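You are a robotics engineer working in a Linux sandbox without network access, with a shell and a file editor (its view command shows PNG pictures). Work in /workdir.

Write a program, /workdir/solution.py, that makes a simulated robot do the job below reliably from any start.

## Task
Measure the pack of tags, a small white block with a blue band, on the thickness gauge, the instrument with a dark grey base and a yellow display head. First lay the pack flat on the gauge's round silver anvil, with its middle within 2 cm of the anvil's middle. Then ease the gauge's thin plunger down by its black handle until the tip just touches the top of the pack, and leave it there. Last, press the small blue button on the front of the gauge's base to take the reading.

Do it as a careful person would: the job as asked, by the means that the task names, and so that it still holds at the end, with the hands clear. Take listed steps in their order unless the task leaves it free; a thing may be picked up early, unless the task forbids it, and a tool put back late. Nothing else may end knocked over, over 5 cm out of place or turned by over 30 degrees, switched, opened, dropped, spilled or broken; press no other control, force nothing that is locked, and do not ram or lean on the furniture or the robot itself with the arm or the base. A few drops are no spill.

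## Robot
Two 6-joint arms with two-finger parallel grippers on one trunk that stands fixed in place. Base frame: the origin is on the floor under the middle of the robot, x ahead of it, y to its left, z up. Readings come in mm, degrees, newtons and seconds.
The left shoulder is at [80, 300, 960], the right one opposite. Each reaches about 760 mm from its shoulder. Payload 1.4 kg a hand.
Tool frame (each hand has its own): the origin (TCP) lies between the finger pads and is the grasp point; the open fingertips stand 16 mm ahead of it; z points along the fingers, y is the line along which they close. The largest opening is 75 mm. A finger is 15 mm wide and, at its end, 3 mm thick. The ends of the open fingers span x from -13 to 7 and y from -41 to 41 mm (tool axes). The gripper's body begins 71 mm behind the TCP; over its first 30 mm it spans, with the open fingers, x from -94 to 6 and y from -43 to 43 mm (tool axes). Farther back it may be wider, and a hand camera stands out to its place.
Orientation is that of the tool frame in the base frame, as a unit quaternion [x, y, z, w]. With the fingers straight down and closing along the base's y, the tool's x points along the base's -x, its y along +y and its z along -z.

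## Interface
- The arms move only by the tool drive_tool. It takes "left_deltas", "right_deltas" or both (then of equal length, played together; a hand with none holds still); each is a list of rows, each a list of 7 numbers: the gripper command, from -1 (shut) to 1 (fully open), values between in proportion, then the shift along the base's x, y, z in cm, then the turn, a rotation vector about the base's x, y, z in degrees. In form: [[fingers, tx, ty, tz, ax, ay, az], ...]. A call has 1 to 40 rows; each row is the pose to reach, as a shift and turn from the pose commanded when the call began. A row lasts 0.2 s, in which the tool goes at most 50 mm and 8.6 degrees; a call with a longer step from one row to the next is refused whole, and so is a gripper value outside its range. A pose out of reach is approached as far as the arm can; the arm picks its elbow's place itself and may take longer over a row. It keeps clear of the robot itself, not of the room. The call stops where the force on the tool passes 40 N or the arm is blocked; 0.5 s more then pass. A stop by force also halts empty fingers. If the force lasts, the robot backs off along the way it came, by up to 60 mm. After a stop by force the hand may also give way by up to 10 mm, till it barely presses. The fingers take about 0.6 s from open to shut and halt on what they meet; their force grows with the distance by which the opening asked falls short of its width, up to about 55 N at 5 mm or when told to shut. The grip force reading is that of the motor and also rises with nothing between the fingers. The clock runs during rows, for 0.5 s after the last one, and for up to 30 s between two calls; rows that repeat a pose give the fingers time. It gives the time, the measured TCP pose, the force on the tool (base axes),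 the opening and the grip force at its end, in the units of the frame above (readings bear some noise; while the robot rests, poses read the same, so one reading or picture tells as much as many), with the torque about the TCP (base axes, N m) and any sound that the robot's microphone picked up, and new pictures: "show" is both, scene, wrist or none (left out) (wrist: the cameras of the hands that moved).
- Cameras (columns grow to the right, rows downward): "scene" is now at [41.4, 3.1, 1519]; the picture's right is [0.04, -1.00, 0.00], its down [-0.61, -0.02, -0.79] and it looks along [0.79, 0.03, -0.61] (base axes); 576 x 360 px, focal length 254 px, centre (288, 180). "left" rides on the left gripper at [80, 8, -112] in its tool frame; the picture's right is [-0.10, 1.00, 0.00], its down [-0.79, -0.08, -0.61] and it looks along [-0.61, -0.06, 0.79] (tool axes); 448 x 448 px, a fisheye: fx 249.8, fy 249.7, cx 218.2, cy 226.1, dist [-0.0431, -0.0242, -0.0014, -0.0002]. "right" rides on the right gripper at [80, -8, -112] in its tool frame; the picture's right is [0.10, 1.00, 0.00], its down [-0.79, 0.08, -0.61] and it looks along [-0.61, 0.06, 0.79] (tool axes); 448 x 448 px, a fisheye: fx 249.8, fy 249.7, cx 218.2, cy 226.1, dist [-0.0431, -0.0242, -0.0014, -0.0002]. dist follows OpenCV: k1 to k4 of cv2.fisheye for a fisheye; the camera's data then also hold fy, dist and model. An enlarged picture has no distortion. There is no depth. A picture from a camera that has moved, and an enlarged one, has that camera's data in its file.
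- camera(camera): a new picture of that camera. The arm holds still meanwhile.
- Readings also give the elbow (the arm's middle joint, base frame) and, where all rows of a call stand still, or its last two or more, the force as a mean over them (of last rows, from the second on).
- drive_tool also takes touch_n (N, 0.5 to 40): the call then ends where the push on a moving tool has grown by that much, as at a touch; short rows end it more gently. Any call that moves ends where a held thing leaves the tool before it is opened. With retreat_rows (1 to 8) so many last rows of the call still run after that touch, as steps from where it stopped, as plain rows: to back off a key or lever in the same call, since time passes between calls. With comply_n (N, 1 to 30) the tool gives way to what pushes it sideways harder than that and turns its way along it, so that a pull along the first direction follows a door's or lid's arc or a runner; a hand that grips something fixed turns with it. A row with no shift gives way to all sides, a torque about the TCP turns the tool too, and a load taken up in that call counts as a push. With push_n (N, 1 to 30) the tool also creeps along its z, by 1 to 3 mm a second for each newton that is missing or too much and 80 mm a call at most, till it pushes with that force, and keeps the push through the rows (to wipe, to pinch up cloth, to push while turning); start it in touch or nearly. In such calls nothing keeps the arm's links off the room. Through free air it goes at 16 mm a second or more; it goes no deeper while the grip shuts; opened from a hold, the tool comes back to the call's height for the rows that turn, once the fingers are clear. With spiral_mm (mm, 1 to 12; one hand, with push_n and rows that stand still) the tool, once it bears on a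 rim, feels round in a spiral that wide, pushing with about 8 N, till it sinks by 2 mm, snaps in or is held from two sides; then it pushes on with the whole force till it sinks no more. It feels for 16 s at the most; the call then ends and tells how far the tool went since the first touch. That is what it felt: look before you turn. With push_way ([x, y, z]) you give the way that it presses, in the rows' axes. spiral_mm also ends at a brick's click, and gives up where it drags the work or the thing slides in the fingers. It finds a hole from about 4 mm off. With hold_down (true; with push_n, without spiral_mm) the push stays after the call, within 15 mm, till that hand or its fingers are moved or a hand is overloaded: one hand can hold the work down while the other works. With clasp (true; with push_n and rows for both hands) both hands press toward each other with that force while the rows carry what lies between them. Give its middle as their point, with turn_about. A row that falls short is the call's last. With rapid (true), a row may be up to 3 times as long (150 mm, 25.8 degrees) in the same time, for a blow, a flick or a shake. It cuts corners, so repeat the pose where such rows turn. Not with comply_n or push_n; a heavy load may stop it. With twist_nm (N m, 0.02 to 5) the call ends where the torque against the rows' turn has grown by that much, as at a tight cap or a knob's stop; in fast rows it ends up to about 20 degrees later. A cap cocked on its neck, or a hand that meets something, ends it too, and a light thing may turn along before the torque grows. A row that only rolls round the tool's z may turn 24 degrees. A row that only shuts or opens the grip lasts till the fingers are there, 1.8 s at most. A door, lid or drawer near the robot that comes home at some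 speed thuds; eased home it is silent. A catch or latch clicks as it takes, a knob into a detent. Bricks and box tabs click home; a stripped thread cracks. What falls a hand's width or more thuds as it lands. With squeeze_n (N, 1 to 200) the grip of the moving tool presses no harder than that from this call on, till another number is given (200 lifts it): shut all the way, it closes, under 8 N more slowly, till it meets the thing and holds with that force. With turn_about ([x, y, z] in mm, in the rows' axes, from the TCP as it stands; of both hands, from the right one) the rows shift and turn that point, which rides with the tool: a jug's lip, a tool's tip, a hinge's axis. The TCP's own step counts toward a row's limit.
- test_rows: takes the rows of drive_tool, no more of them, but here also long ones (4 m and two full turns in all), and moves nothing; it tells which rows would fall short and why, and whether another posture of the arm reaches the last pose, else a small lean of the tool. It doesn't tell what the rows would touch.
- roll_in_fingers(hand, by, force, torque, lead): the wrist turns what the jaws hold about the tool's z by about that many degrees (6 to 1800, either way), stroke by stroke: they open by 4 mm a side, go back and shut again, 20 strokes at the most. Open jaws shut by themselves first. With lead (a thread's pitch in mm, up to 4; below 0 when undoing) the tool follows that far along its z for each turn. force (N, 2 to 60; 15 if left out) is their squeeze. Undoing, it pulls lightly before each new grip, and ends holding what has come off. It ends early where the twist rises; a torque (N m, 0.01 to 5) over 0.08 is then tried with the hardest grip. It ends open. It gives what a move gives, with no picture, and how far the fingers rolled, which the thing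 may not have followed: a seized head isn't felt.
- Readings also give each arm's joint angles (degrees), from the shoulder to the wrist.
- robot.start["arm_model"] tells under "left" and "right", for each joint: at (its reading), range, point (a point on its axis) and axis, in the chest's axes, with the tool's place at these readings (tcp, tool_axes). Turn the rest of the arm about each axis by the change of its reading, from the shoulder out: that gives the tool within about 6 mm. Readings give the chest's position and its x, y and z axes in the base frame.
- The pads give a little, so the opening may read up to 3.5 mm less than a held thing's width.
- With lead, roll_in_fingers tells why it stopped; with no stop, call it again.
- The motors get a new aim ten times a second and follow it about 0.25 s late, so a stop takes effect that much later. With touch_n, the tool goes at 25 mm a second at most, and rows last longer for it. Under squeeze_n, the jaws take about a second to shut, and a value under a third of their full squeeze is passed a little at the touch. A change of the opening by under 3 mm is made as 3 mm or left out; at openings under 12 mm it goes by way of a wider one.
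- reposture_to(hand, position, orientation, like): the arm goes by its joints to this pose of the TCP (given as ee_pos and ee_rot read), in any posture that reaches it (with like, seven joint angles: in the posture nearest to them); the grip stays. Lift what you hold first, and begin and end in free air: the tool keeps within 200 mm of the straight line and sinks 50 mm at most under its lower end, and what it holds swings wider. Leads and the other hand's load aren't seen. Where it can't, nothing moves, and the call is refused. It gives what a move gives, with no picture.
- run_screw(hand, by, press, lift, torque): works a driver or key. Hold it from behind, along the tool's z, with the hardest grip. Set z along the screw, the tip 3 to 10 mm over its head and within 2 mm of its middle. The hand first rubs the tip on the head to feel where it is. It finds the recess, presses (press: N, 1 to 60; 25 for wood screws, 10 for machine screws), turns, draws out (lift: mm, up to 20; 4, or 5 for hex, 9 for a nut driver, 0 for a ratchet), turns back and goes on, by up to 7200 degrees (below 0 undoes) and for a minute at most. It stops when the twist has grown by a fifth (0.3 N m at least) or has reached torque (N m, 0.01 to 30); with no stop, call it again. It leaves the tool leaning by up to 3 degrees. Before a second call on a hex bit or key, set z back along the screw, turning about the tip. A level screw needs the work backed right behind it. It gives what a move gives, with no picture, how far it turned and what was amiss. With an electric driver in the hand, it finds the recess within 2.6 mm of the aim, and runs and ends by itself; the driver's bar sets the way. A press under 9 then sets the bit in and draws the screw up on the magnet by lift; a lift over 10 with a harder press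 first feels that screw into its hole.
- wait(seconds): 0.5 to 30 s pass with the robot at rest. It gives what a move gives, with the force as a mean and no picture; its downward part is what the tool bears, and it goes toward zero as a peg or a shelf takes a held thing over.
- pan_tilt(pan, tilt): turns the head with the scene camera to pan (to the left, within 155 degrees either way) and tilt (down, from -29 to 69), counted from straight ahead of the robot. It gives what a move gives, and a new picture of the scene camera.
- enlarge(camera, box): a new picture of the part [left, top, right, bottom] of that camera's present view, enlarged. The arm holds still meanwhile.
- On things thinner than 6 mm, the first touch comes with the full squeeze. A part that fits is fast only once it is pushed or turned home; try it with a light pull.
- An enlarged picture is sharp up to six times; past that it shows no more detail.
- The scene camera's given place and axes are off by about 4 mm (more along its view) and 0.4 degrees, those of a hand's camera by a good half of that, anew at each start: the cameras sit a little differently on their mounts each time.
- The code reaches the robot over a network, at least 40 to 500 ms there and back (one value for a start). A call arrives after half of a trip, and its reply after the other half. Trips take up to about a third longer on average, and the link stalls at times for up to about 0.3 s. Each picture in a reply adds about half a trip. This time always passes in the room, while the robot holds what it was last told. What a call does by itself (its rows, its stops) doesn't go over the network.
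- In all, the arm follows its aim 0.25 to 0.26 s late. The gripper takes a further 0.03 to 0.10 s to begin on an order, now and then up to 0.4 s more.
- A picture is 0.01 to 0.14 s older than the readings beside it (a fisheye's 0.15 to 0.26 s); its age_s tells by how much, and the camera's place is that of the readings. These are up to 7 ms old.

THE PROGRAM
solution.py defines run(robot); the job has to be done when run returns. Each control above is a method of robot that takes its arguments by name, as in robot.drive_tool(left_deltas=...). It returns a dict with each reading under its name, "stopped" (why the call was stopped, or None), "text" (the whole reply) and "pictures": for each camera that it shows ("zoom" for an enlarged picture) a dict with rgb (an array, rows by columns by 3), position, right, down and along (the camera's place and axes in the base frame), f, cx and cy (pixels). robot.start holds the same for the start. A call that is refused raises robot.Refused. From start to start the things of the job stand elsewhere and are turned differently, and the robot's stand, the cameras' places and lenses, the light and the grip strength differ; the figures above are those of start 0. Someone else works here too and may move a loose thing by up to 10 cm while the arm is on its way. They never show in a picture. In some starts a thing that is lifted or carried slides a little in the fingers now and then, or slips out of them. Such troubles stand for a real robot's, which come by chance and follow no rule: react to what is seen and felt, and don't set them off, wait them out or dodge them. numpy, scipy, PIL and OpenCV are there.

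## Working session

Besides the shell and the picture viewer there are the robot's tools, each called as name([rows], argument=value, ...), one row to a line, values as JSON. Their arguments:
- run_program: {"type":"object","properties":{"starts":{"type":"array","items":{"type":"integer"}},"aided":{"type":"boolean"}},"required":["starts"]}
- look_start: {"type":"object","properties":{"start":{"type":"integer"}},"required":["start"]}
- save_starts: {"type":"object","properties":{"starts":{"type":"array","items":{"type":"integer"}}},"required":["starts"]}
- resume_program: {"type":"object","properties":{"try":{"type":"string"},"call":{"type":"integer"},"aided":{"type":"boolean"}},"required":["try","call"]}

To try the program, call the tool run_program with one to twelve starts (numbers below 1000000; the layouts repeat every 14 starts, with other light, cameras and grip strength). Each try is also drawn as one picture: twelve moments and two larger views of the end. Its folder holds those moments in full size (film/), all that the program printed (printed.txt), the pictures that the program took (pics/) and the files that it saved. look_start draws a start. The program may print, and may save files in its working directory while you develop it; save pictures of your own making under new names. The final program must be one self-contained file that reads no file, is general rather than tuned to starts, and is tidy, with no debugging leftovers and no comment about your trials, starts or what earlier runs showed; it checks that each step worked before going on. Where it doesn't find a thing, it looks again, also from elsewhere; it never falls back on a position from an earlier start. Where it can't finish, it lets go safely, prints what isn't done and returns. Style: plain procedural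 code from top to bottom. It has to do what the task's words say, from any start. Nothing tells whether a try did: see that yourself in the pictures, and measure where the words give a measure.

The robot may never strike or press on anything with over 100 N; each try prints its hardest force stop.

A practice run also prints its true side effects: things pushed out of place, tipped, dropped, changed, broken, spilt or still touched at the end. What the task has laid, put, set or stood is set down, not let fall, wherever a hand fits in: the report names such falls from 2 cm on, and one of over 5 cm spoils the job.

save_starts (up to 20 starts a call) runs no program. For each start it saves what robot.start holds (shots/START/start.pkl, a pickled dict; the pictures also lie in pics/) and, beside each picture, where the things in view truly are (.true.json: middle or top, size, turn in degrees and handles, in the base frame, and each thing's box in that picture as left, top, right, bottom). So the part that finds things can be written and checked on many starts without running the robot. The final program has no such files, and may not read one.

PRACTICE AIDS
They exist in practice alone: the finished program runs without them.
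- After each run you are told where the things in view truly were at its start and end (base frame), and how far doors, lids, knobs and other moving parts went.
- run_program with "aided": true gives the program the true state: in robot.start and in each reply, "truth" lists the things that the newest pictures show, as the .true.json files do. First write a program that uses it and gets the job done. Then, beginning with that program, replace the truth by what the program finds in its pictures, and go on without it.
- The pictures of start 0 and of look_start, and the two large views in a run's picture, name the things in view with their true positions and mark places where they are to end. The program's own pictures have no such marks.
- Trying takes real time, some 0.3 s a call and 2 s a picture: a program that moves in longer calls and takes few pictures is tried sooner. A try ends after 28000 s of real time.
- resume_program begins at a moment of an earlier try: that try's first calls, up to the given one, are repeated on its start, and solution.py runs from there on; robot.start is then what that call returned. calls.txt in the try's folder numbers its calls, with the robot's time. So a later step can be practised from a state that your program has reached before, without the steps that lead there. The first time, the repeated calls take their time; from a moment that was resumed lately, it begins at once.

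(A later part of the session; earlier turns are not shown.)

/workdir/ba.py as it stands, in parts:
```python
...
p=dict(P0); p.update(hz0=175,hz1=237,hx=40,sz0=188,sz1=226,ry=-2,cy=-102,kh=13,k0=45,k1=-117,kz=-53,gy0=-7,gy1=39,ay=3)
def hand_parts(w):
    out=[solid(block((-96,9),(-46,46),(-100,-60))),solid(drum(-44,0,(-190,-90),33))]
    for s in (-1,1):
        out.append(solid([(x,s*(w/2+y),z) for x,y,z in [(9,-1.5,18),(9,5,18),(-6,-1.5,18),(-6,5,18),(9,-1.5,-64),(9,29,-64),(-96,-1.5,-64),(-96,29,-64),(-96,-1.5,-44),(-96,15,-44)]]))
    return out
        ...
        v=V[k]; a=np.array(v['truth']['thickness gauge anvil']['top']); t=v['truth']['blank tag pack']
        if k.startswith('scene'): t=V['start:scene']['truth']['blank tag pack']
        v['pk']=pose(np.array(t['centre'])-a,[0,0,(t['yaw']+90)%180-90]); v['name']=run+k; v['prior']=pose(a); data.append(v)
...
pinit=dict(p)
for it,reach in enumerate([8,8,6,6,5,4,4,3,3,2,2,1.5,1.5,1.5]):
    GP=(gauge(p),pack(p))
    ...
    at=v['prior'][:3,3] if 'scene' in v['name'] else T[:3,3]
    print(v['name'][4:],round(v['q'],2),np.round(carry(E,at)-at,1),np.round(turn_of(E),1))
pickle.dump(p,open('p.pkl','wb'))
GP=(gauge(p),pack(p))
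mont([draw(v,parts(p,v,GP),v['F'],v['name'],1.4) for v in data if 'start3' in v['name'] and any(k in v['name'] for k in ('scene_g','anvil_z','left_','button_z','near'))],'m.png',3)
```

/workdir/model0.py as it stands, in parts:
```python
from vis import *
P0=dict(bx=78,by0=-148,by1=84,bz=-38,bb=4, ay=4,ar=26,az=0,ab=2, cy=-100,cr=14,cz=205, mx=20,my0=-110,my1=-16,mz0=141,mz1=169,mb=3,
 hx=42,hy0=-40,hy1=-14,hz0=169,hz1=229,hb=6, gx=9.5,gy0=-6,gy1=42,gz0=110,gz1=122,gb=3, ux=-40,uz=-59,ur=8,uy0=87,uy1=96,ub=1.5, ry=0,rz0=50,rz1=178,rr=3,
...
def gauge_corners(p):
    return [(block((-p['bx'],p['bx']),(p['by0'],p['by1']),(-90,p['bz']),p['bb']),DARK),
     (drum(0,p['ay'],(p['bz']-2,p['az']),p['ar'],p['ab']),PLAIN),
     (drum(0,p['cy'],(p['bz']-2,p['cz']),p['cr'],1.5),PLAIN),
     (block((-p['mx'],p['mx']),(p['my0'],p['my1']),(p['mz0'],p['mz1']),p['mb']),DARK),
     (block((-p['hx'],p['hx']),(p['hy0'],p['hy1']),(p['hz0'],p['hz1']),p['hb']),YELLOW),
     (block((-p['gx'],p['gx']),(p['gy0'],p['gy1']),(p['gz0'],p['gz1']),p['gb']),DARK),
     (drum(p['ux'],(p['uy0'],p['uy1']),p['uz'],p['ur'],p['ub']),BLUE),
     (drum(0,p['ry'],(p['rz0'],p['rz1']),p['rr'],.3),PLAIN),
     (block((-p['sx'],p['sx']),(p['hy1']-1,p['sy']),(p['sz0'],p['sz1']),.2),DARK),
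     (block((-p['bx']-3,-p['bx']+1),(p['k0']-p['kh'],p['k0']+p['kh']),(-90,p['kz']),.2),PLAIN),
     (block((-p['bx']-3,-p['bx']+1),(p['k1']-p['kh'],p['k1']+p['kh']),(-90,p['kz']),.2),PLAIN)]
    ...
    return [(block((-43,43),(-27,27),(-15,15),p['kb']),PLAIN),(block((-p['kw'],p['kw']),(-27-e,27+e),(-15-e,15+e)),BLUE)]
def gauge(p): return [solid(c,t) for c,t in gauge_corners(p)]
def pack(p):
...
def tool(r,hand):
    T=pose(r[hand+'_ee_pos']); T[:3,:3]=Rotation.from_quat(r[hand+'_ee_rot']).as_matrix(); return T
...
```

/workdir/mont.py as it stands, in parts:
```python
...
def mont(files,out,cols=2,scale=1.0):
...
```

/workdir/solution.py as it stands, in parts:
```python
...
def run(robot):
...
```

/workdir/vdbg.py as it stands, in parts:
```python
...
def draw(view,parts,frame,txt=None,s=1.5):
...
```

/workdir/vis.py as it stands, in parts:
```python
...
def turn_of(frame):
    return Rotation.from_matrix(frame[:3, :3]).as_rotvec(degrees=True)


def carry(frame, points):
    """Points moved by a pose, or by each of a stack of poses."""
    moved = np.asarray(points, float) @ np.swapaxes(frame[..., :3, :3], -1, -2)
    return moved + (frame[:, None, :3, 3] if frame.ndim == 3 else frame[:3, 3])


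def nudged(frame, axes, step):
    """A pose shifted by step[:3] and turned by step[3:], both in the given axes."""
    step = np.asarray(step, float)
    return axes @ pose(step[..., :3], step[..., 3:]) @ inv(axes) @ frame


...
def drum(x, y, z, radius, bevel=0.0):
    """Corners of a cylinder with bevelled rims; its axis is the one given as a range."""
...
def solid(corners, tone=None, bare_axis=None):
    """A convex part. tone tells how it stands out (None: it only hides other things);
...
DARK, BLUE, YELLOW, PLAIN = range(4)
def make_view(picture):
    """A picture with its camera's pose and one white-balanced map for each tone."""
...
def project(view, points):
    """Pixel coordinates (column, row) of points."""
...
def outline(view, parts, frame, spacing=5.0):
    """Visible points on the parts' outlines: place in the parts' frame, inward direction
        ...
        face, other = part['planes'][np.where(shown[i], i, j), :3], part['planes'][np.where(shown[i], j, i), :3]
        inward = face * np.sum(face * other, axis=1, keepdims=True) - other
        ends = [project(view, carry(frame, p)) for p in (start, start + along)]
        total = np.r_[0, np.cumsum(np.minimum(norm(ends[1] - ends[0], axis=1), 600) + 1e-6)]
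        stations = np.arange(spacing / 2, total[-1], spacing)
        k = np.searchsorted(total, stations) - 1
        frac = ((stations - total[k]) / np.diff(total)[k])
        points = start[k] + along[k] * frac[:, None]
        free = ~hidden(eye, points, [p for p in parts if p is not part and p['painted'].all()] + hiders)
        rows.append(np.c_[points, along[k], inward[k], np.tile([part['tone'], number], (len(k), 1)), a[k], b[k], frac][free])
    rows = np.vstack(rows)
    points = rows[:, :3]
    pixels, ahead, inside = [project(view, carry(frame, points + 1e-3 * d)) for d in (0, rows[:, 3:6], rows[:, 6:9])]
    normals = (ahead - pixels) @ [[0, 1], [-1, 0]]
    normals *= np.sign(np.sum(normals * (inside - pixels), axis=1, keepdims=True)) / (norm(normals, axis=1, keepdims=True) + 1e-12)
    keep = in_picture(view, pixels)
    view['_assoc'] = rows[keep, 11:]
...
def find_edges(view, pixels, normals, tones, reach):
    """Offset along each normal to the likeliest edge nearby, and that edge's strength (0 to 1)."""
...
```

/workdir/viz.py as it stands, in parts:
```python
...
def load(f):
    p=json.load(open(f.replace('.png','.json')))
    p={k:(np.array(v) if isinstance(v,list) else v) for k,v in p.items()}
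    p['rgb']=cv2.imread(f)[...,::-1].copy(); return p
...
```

View /workdir/m.png

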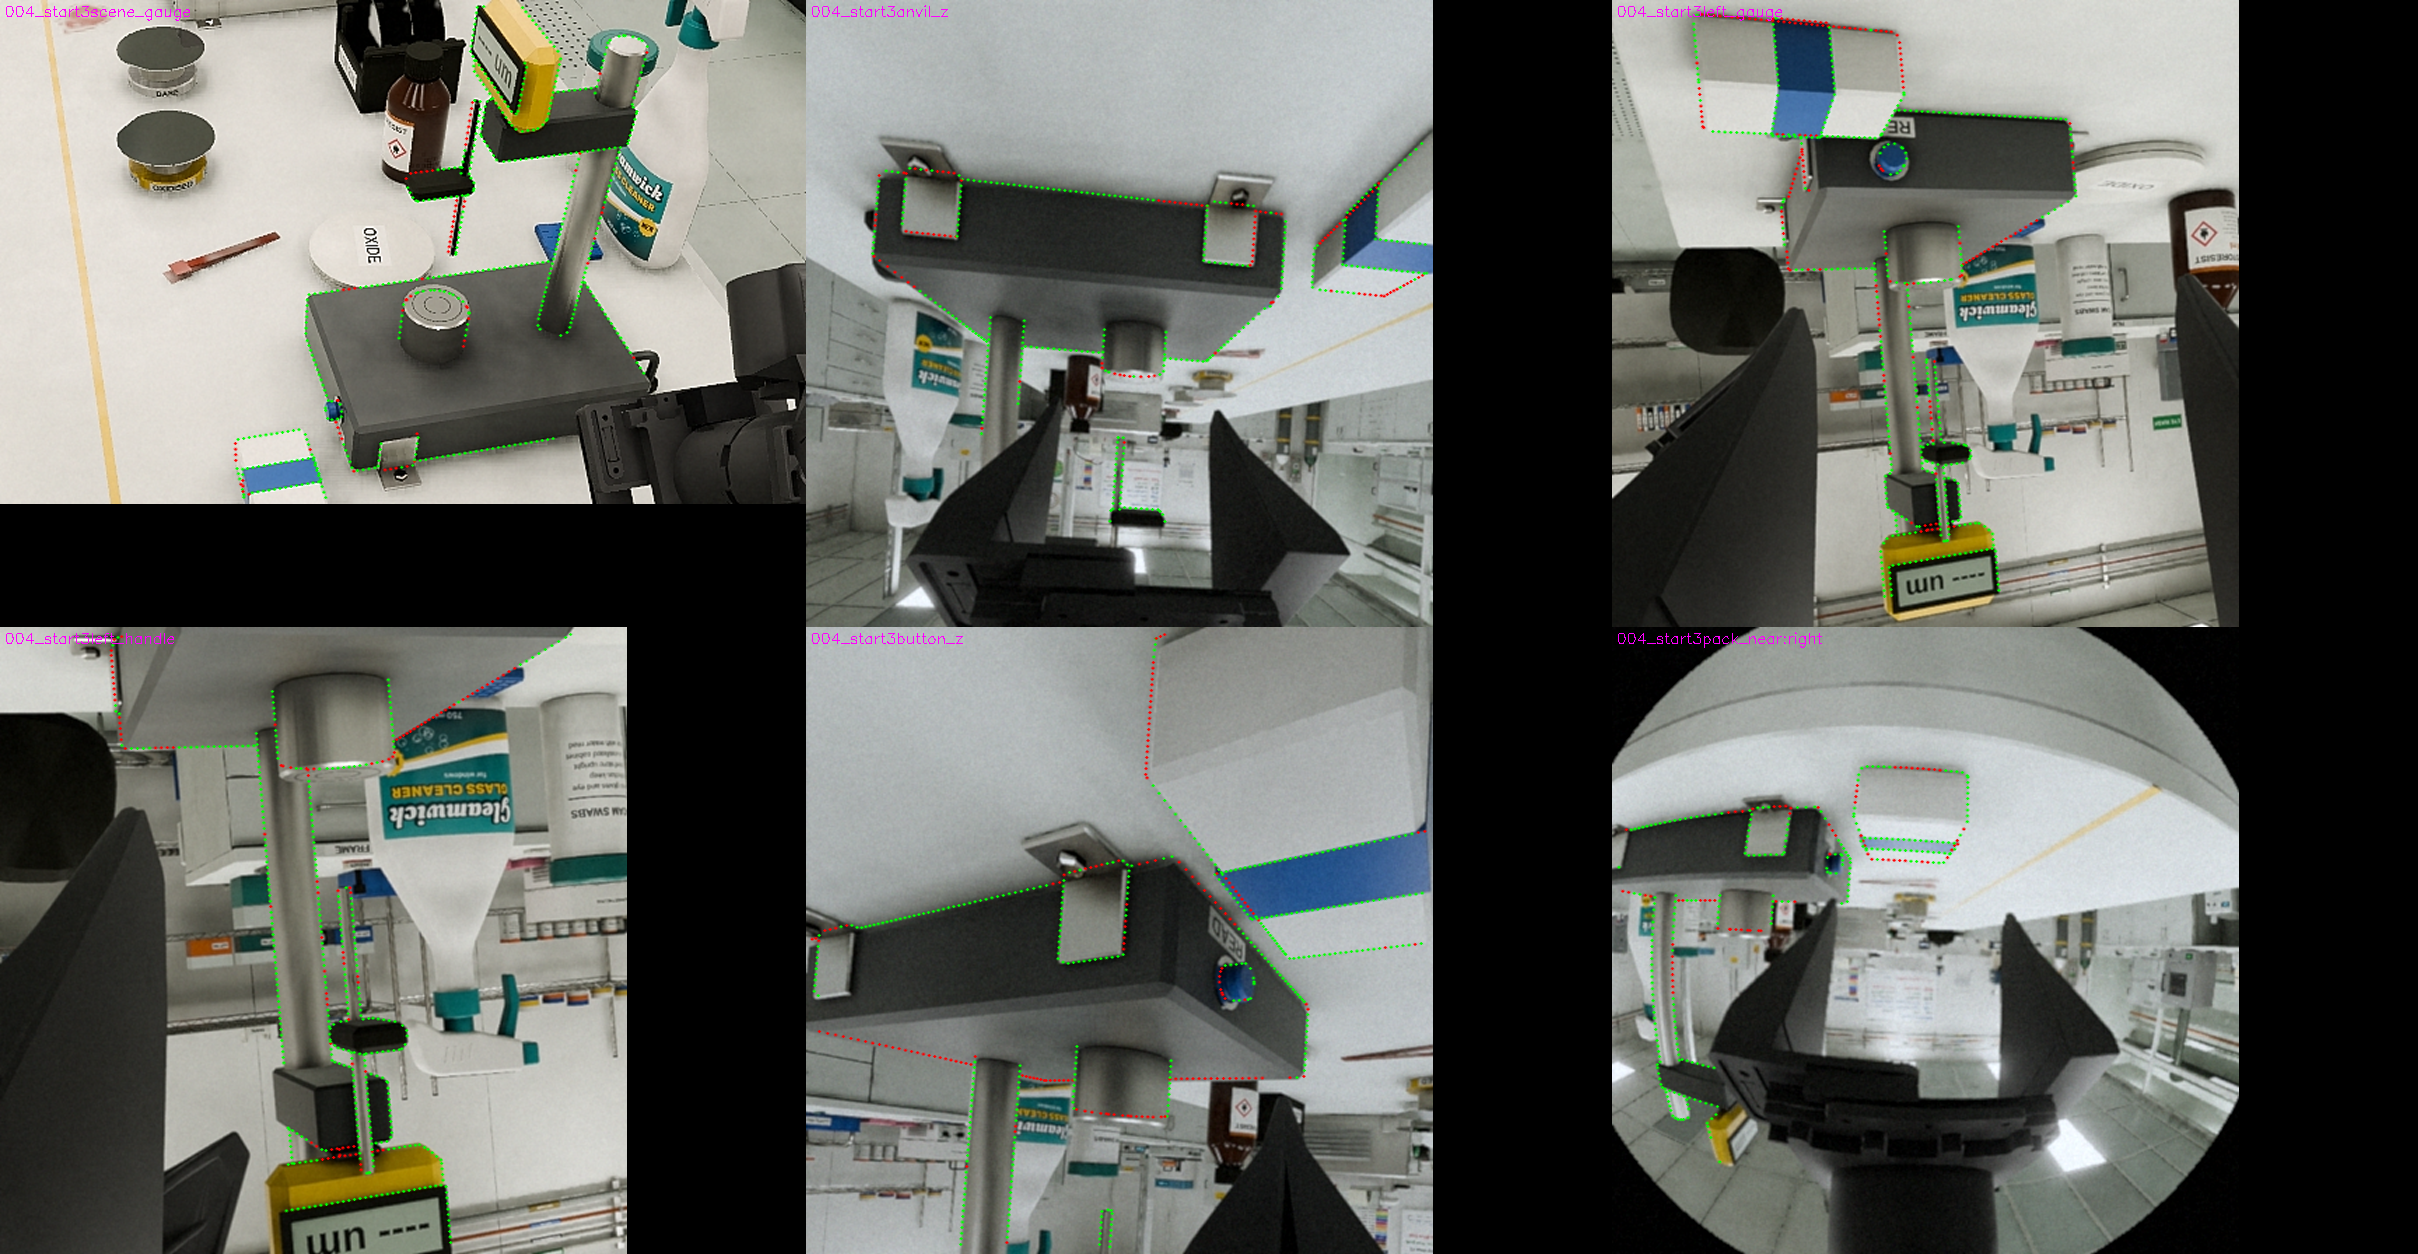

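```bash
cd /workdir; sed -i "s/\[p for p in parts if p is not part and p\['painted'\].all()\] + hiders/[p for p in parts if p is not part] + hiders/" vis.py
python3 - <<'EOF'
s=open('model0.py').read()
s=s.replace("(drum(0,p['ay'],(p['bz']-2,p['az']),p['ar'],p['ab']),PLAIN)","(drum(0,p['ay'],(p['bz'],p['az']),p['ar']),PLAIN)")
s=s.replace("(-90,p['bz']),p['bb'])","(p['bz0'],p['bz']),p['bb'])").replace("P0=dict(","P0=dict(bz0=-90,")
s=s.replace("def gauge(p): return [solid(c,t) for c,t in gauge_corners(p)]","def gauge(p): return [solid(c,t,2 if i==1 else None) for i,(c,t) in enumerate(gauge_corners(p))]")
open('model0.py','w').write(s)
s=open('ba.py').read()
s=s.replace("def hand_parts(w):","p.update(pickle.load(open('p.pkl','rb'))); p.update(az=-2,bb=4.5,bz=-40,bx=80,by1=85,by0=-155,ub=1.5)\ndef hand_parts(w):",1)
s=s.replace("        if k.startswith('scene'): t=","        if k=='pack_near:right' and run[-1] in '024': continue\n        if k.startswith('scene'): t=")
s=s.replace("[8,8,6,6,5,4,4,3,3,2,2,1.5,1.5,1.5]","[3,3,3,3,2,2,2,2,1.5,1.5,1.5]").replace("open('p.pkl','wb')","open('p2.pkl','wb')").replace("'start3'","'start4'")
s=s.replace("    print(v['name'][4:]","    if 0: print(v['name'][4:]").replace("'near'))],'m.png',3","'far'))],'m.png',3")
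open('ba.py','w').write(s)
EOF
python3 ba.py | tail -3
```

```text
10 1.5 0.752 0.1
{'bz0': -91.3, 'bx': 79.4, 'by0': -153.7, 'by1': 84.2, 'bz': -40.4, 'bb': 3.3, 'ay': 0.1, 'ar': 25.9, 'az': -2.1, 'ab': 0.2, 'cy': -105.1, 'cr': 12.8, 'cz': 209.6, 'mx': 17.9, 'my0': -115.1, 'my1': -19.2, 'mz0': 139.6, 'mz1': 169.4, 'mb': 2.3, 'hx': 41.4, 'hy0': -39.8, 'hy1': -14.6, 'hz0': 175.6, 'hz1': 234.4, 'hb': 6.8, 'gx': 12.0, 'gy0': -9.8, 'gy1': 34.4, 'gz0': 109.8, 'gz1': 121.3, 'gb': 3.1, 'ux': -39.8, 'uz': -58.8, 'ur': 7.5, 'uy0': 89.8, 'uy1': 95.4, 'ub': 0.3, 'ry': -5.3, 'rz0': 50.0, 'rz1': 178.7, 'rr': 2.8, 'sx': 39.7, 'sz0': 192.5, 'sz1': 226.3, 'sy': -12.9, 'kw': 11.7, 'kb': 2.5, 'ke': 0.2, 'k0': 49.5, 'k1': -120.7, 'kh': 14.0, 'kz': -56.3}
{'by0': 0.4, 'ab': 5.0, 'cy': 0.34, 'cz': 0.46, 'my0': 0.41, 'my1': 0.3, 'mz0': 0.32, 'mz1': 0.34, 'hy0': 0.3, 'hz0': 0.34, 'hz1': 0.41, 'ub': 0.38, 'rz0': 0.3, 'rz1': 0.48, 'sz0': 0.35, 'sz1': 0.39, 'k1': 0.38}
```

View /workdir/m.png

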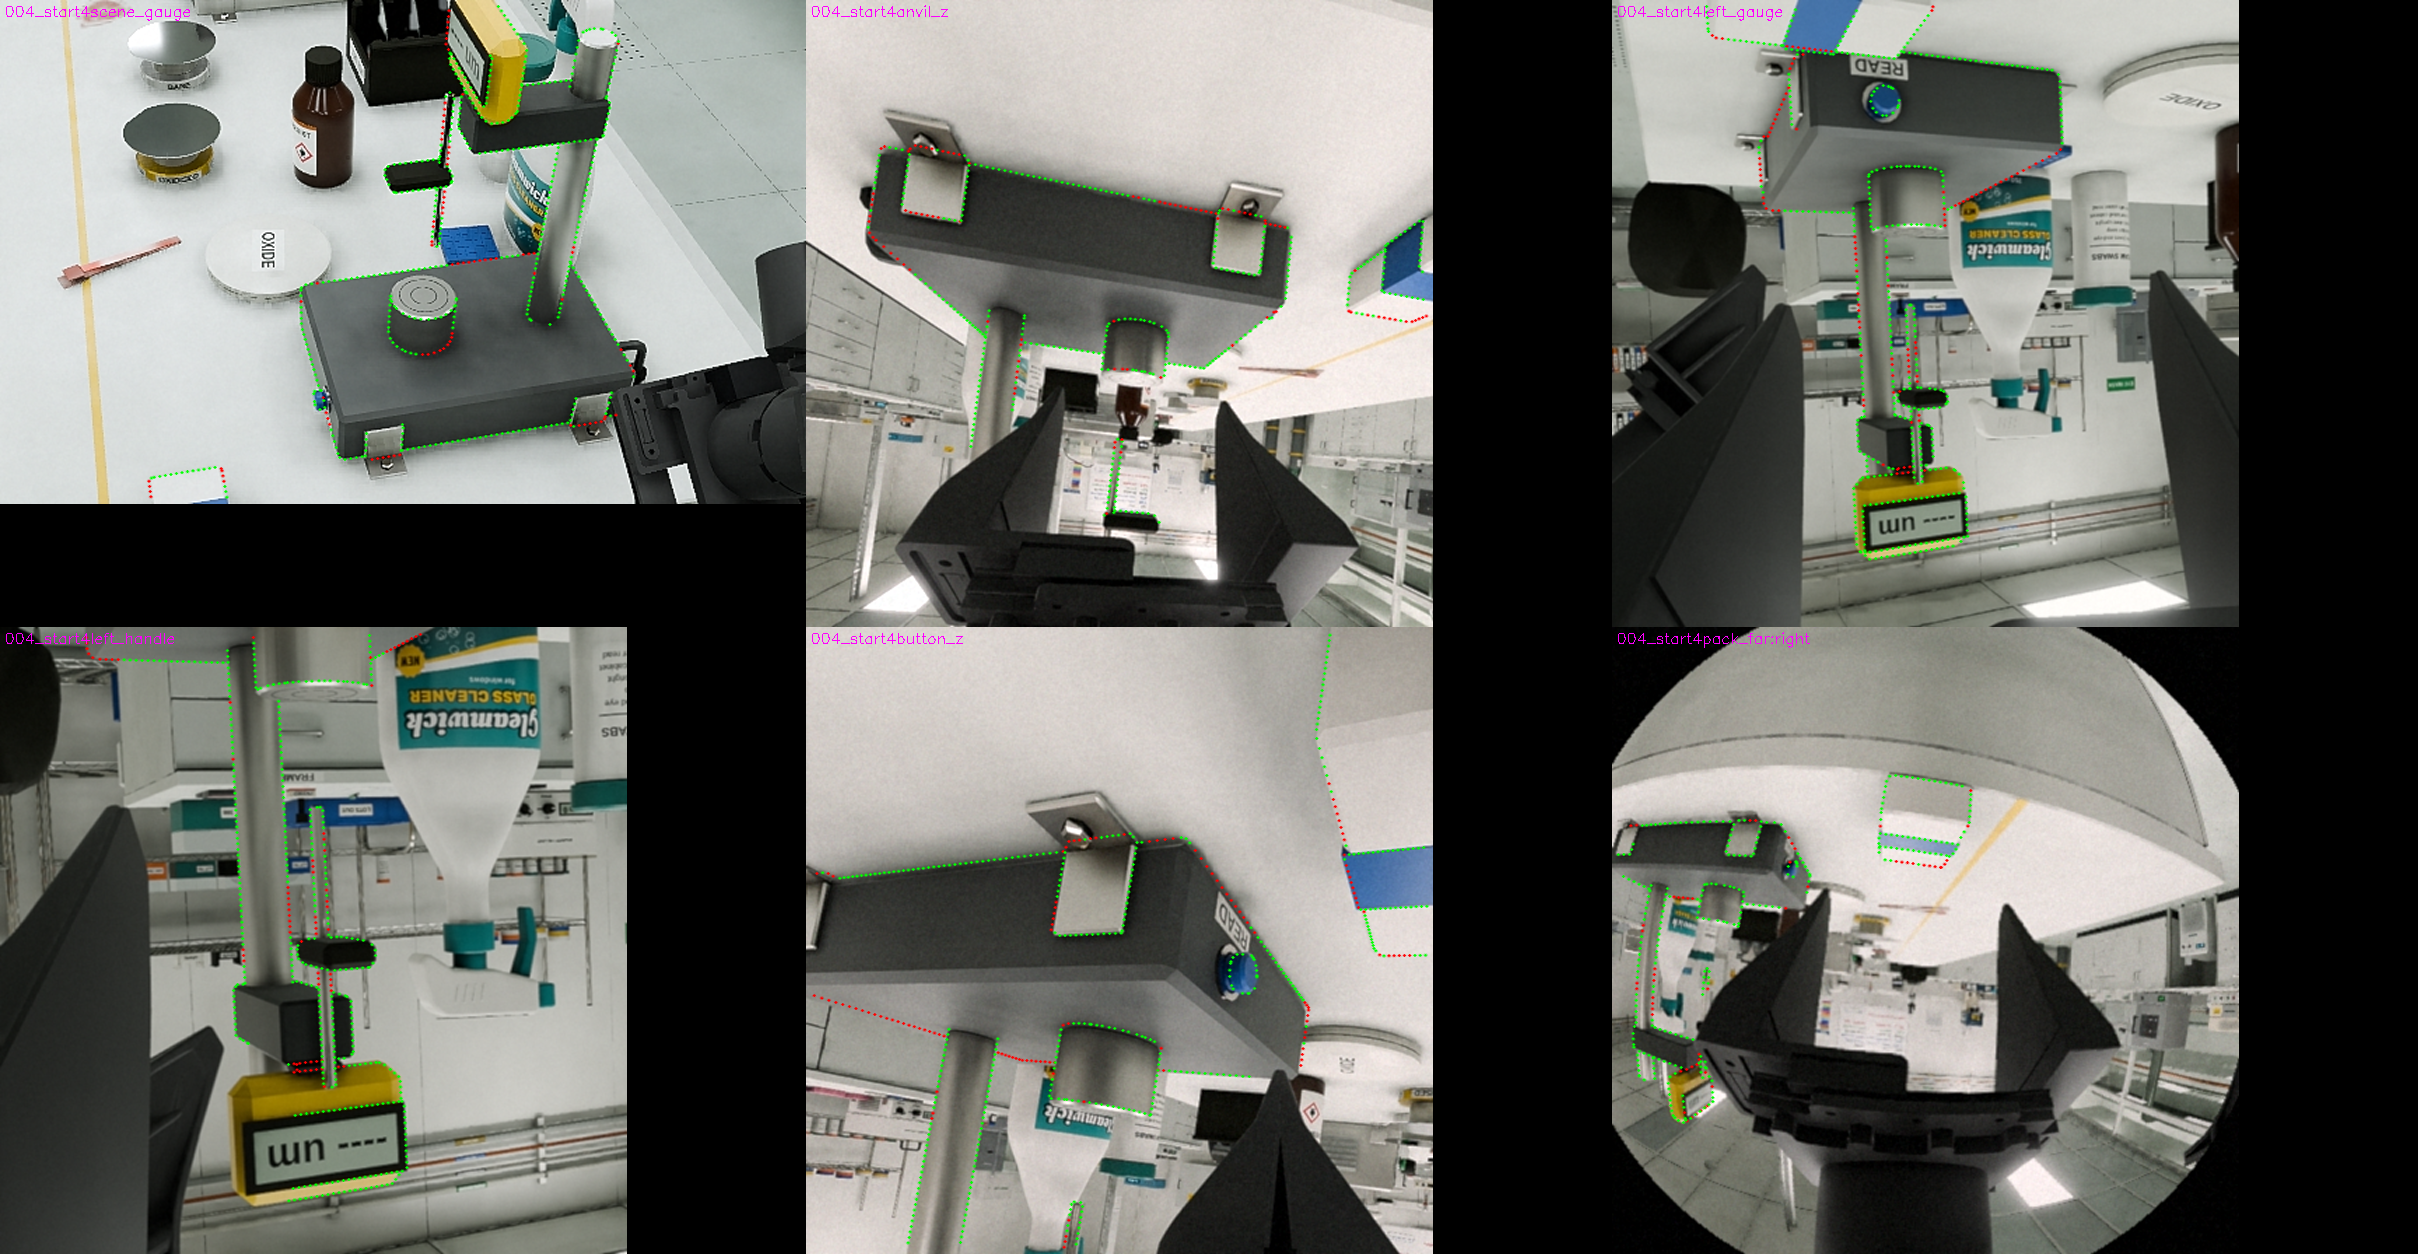

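save_starts(starts=[14,15,16,17,18,19,20,21,22,23,24,25,26,27,28,29,30,31,32,33])

```text
shots/14: start.pkl, pics/000_scene.true.json, pics/000_right.true.json, pics/000_left.true.json
shots/15: start.pkl, pics/000_scene.true.json, pics/000_right.true.json, pics/000_left.true.json
shots/16: start.pkl, pics/000_scene.true.json, pics/000_right.true.json, pics/000_left.true.json
shots/17: start.pkl, pics/000_scene.true.json, pics/000_right.true.json, pics/000_left.true.json
shots/18: start.pkl, pics/000_scene.true.json, pics/000_right.true.json, pics/000_left.true.json
shots/19: start.pkl, pics/000_scene.true.json, pics/000_right.true.json, pics/000_left.true.json
shots/20: start.pkl, pics/000_scene.true.json, pics/000_right.true.json, pics/000_left.true.json
shots/21: start.pkl, pics/000_scene.true.json, pics/000_right.true.json, pics/000_left.true.json
shots/22: start.pkl, pics/000_scene.true.json, pics/000_right.true.json, pics/000_left.true.json
shots/23: start.pkl, pics/000_scene.true.json, pics/000_right.true.json, pics/000_left.true.json
shots/24: start.pkl, pics/000_scene.true.json, pics/000_right.true.json, pics/000_left.true.json
shots/25: start.pkl, pics/000_scene.true.json, pics/000_right.true.json, pics/000_left.true.json
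shots/26: start.pkl, pics/000_scene.true.json, pics/000_right.true.json, pics/000_left.true.json
shots/27: start.pkl, pics/000_scene.true.json, pics/000_right.true.json, pics/000_left.true.json
shots/28: start.pkl, pics/000_scene.true.json, pics/000_right.true.json, pics/000_left.true.json
shots/29: start.pkl, pics/000_scene.true.json, pics/000_right.true.json, pics/000_left.true.json
shots/30: start.pkl, pics/000_scene.true.json, pics/000_right.true.json, pics/000_left.true.json
shots/31: start.pkl, pics/000_scene.true.json, pics/000_right.true.json, pics/000_left.true.json
shots/32: start.pkl, pics/000_scene.true.json, pics/000_right.true.json, pics/000_left.true.json
shots/33: start.pkl, pics/000_scene.true.json, pics/000_right.true.json, pics/000_left.true.json
```

```bash
cd /workdir; cat > fba.py <<'EOF'
from model0 import *; from vdbg import *; from mont import mont; import pickle
p=dict(tx0=-4,ty=3,tz=16, mx=-22,mz=0, bx=-42,bz=-20, oy=12, oz=-20, iy=0, ti=0)
def corners(p):
    out=[]
    for s in (-1,1):
        out.append(np.array([(x,s*(37.5+y),z) for x,y,z in [(7,p['ti'],p['tz']),(p['tx0'],p['ti'],p['tz']),(7,p['ty'],p['tz']),(p['tx0'],p['ty'],p['tz']),
          (p['mx'],0,p['mz']),(p['bx'],0,p['bz']),(7,0,p['bz']),(7,p['oy'],p['bz'])]]))
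    return out
data=[]
for i in range(34):
    s=pickle.load(open(f'shots/{i}/start.pkl','rb'))
    for h in ('left','right'):
        v=make_view(s['pictures'][h]); v['T']=tool(s,h); v['h']=h; v['F']=v['T'].copy(); data.append(v)
keys=['tx0','ty','tz','mx','bx','oy','ti']; pinit=dict(p)
sl=np.array([2.5,2.5,3.5,.25,.25,.25])
for it,reach in enumerate([6,6,6,4,4,3,3,2,2,1.5,1.5,1.5]):
    pr=[solid(c,DARK) for c in corners(p)]
    CS=[]
    for k in [None]+keys:
        pp=dict(p)
        if k: pp[k]+=.01
        CS.append(np.vstack(corners(pp)))
    H=np.diag([1/4**2,1/4**2,1/.1**2,1/9**2,1/9**2,1/9**2,1/2**2]); g=-H@np.array([p[k]-pinit[k] for k in keys]); keep=[]
    for v in data:
        F=v['F']; ax=v['camera']
        pts,n,t,num=outline(v,pr,F,3); A=v['_assoc']
        px=project(v,carry(F,pts)); off,st=find_edges(v,px,n,t,reach)
        Jc=np.sum((project(v,carry(nudged(F,ax,.01*np.eye(6)),pts))-px)*n,-1).T/.01
        ia=8*num+A[:,0].astype(int); ib=8*num+A[:,1].astype(int); fr=A[:,2:3]
        X=np.array([c[ia]*(1-fr)+c[ib]*fr for c in CS]); U=project(v,X@F[:3,:3].T+F[:3,3])
        Jp=np.sum((U[1:]-U[0])*n,-1).T/.01
        w=st/(1+(off/(.6*reach))**2)
        aw=inv(ax)@F@inv(v['T'])@ax; v['aw']=np.r_[aw[:3,3],turn_of(aw)]
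        Hc=Jc.T@(Jc*w[:,None])+np.diag(1/sl**2); B=Jp.T@(Jc*w[:,None]); gc=Jc.T@(w*off)-v['aw']/sl**2
        H+=Jp.T@(Jp*w[:,None])-B@inv(Hc)@B.T; g+=Jp.T@(w*off)-B@inv(Hc)@gc
        keep.append((Hc,B,gc)); v['q']=(st*(abs(off)<1.2)).sum()/len(st)
    d=np.linalg.solve(H,g)
    for k,x in zip(keys,d): p[k]+=x
    for v,(Hc,B,gc) in zip(data,keep): v['F']=nudged(v['F'],v['camera'],inv(Hc)@(gc-B.T@d))
print({k:round(float(x),1) for k,x in p.items()}, np.mean([v['q'] for v in data]),np.min([v['q'] for v in data]))
for h in ('left','right'):
    A=np.array([v['aw'] for v in data if v['h']==h]); print(h,A.mean(0).round(2),A.std(0).round(2),abs(A).max(0).round(1))
    print((inv(data[h=='right']['T'])@data[h=='right']['camera']).round(3))
pr=[solid(c,DARK) for c in corners(p)]
mont([draw(v,pr,v['F'],None,3)[450:1000,250:1100] for v in data[1:12:3]],'m.png',2)
EOF
python3 fba.py
```

```text
{'tx0': -4.0, 'ty': 1.9, 'tz': 15.9, 'mx': -19.0, 'mz': 0.0, 'bx': -31.1, 'bz': -20.0, 'oy': 9.6, 'oz': -20.0, 'iy': 0.0, 'ti': -0.3} 0.66915274 0.64880633
left [-0.38  1.4  -1.39 -0.03 -0.01  0.  ] [1.28 1.53 2.18 0.04 0.04 0.08] [3.  5.1 6.  0.1 0.1 0.2]
[[-9.90000e-02 -7.87000e-01 -6.09000e-01  8.05680e+01]
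 [ 9.95000e-01 -7.70000e-02 -6.10000e-02  7.84600e+00]
 [ 1.00000e-03 -6.12000e-01  7.91000e-01 -1.11986e+02]
 [ 0.00000e+00  0.00000e+00  0.00000e+00  1.00000e+00]]
right [-0.38  1.44 -1.34 -0.04 -0.01  0.02] [1.73 1.4  2.91 0.04 0.05 0.07] [ 3.9  4.  10.1  0.1  0.1  0.2]
[[ 9.70000e-02 -7.87000e-01 -6.09000e-01  7.91000e+01]
 [ 9.95000e-01  7.70000e-02  5.90000e-02 -9.20300e+00]
 [ 0.00000e+00 -6.12000e-01  7.91000e-01 -1.12177e+02]
 [ 0.00000e+00  0.00000e+00  0.00000e+00  1.00000e+00]]
```

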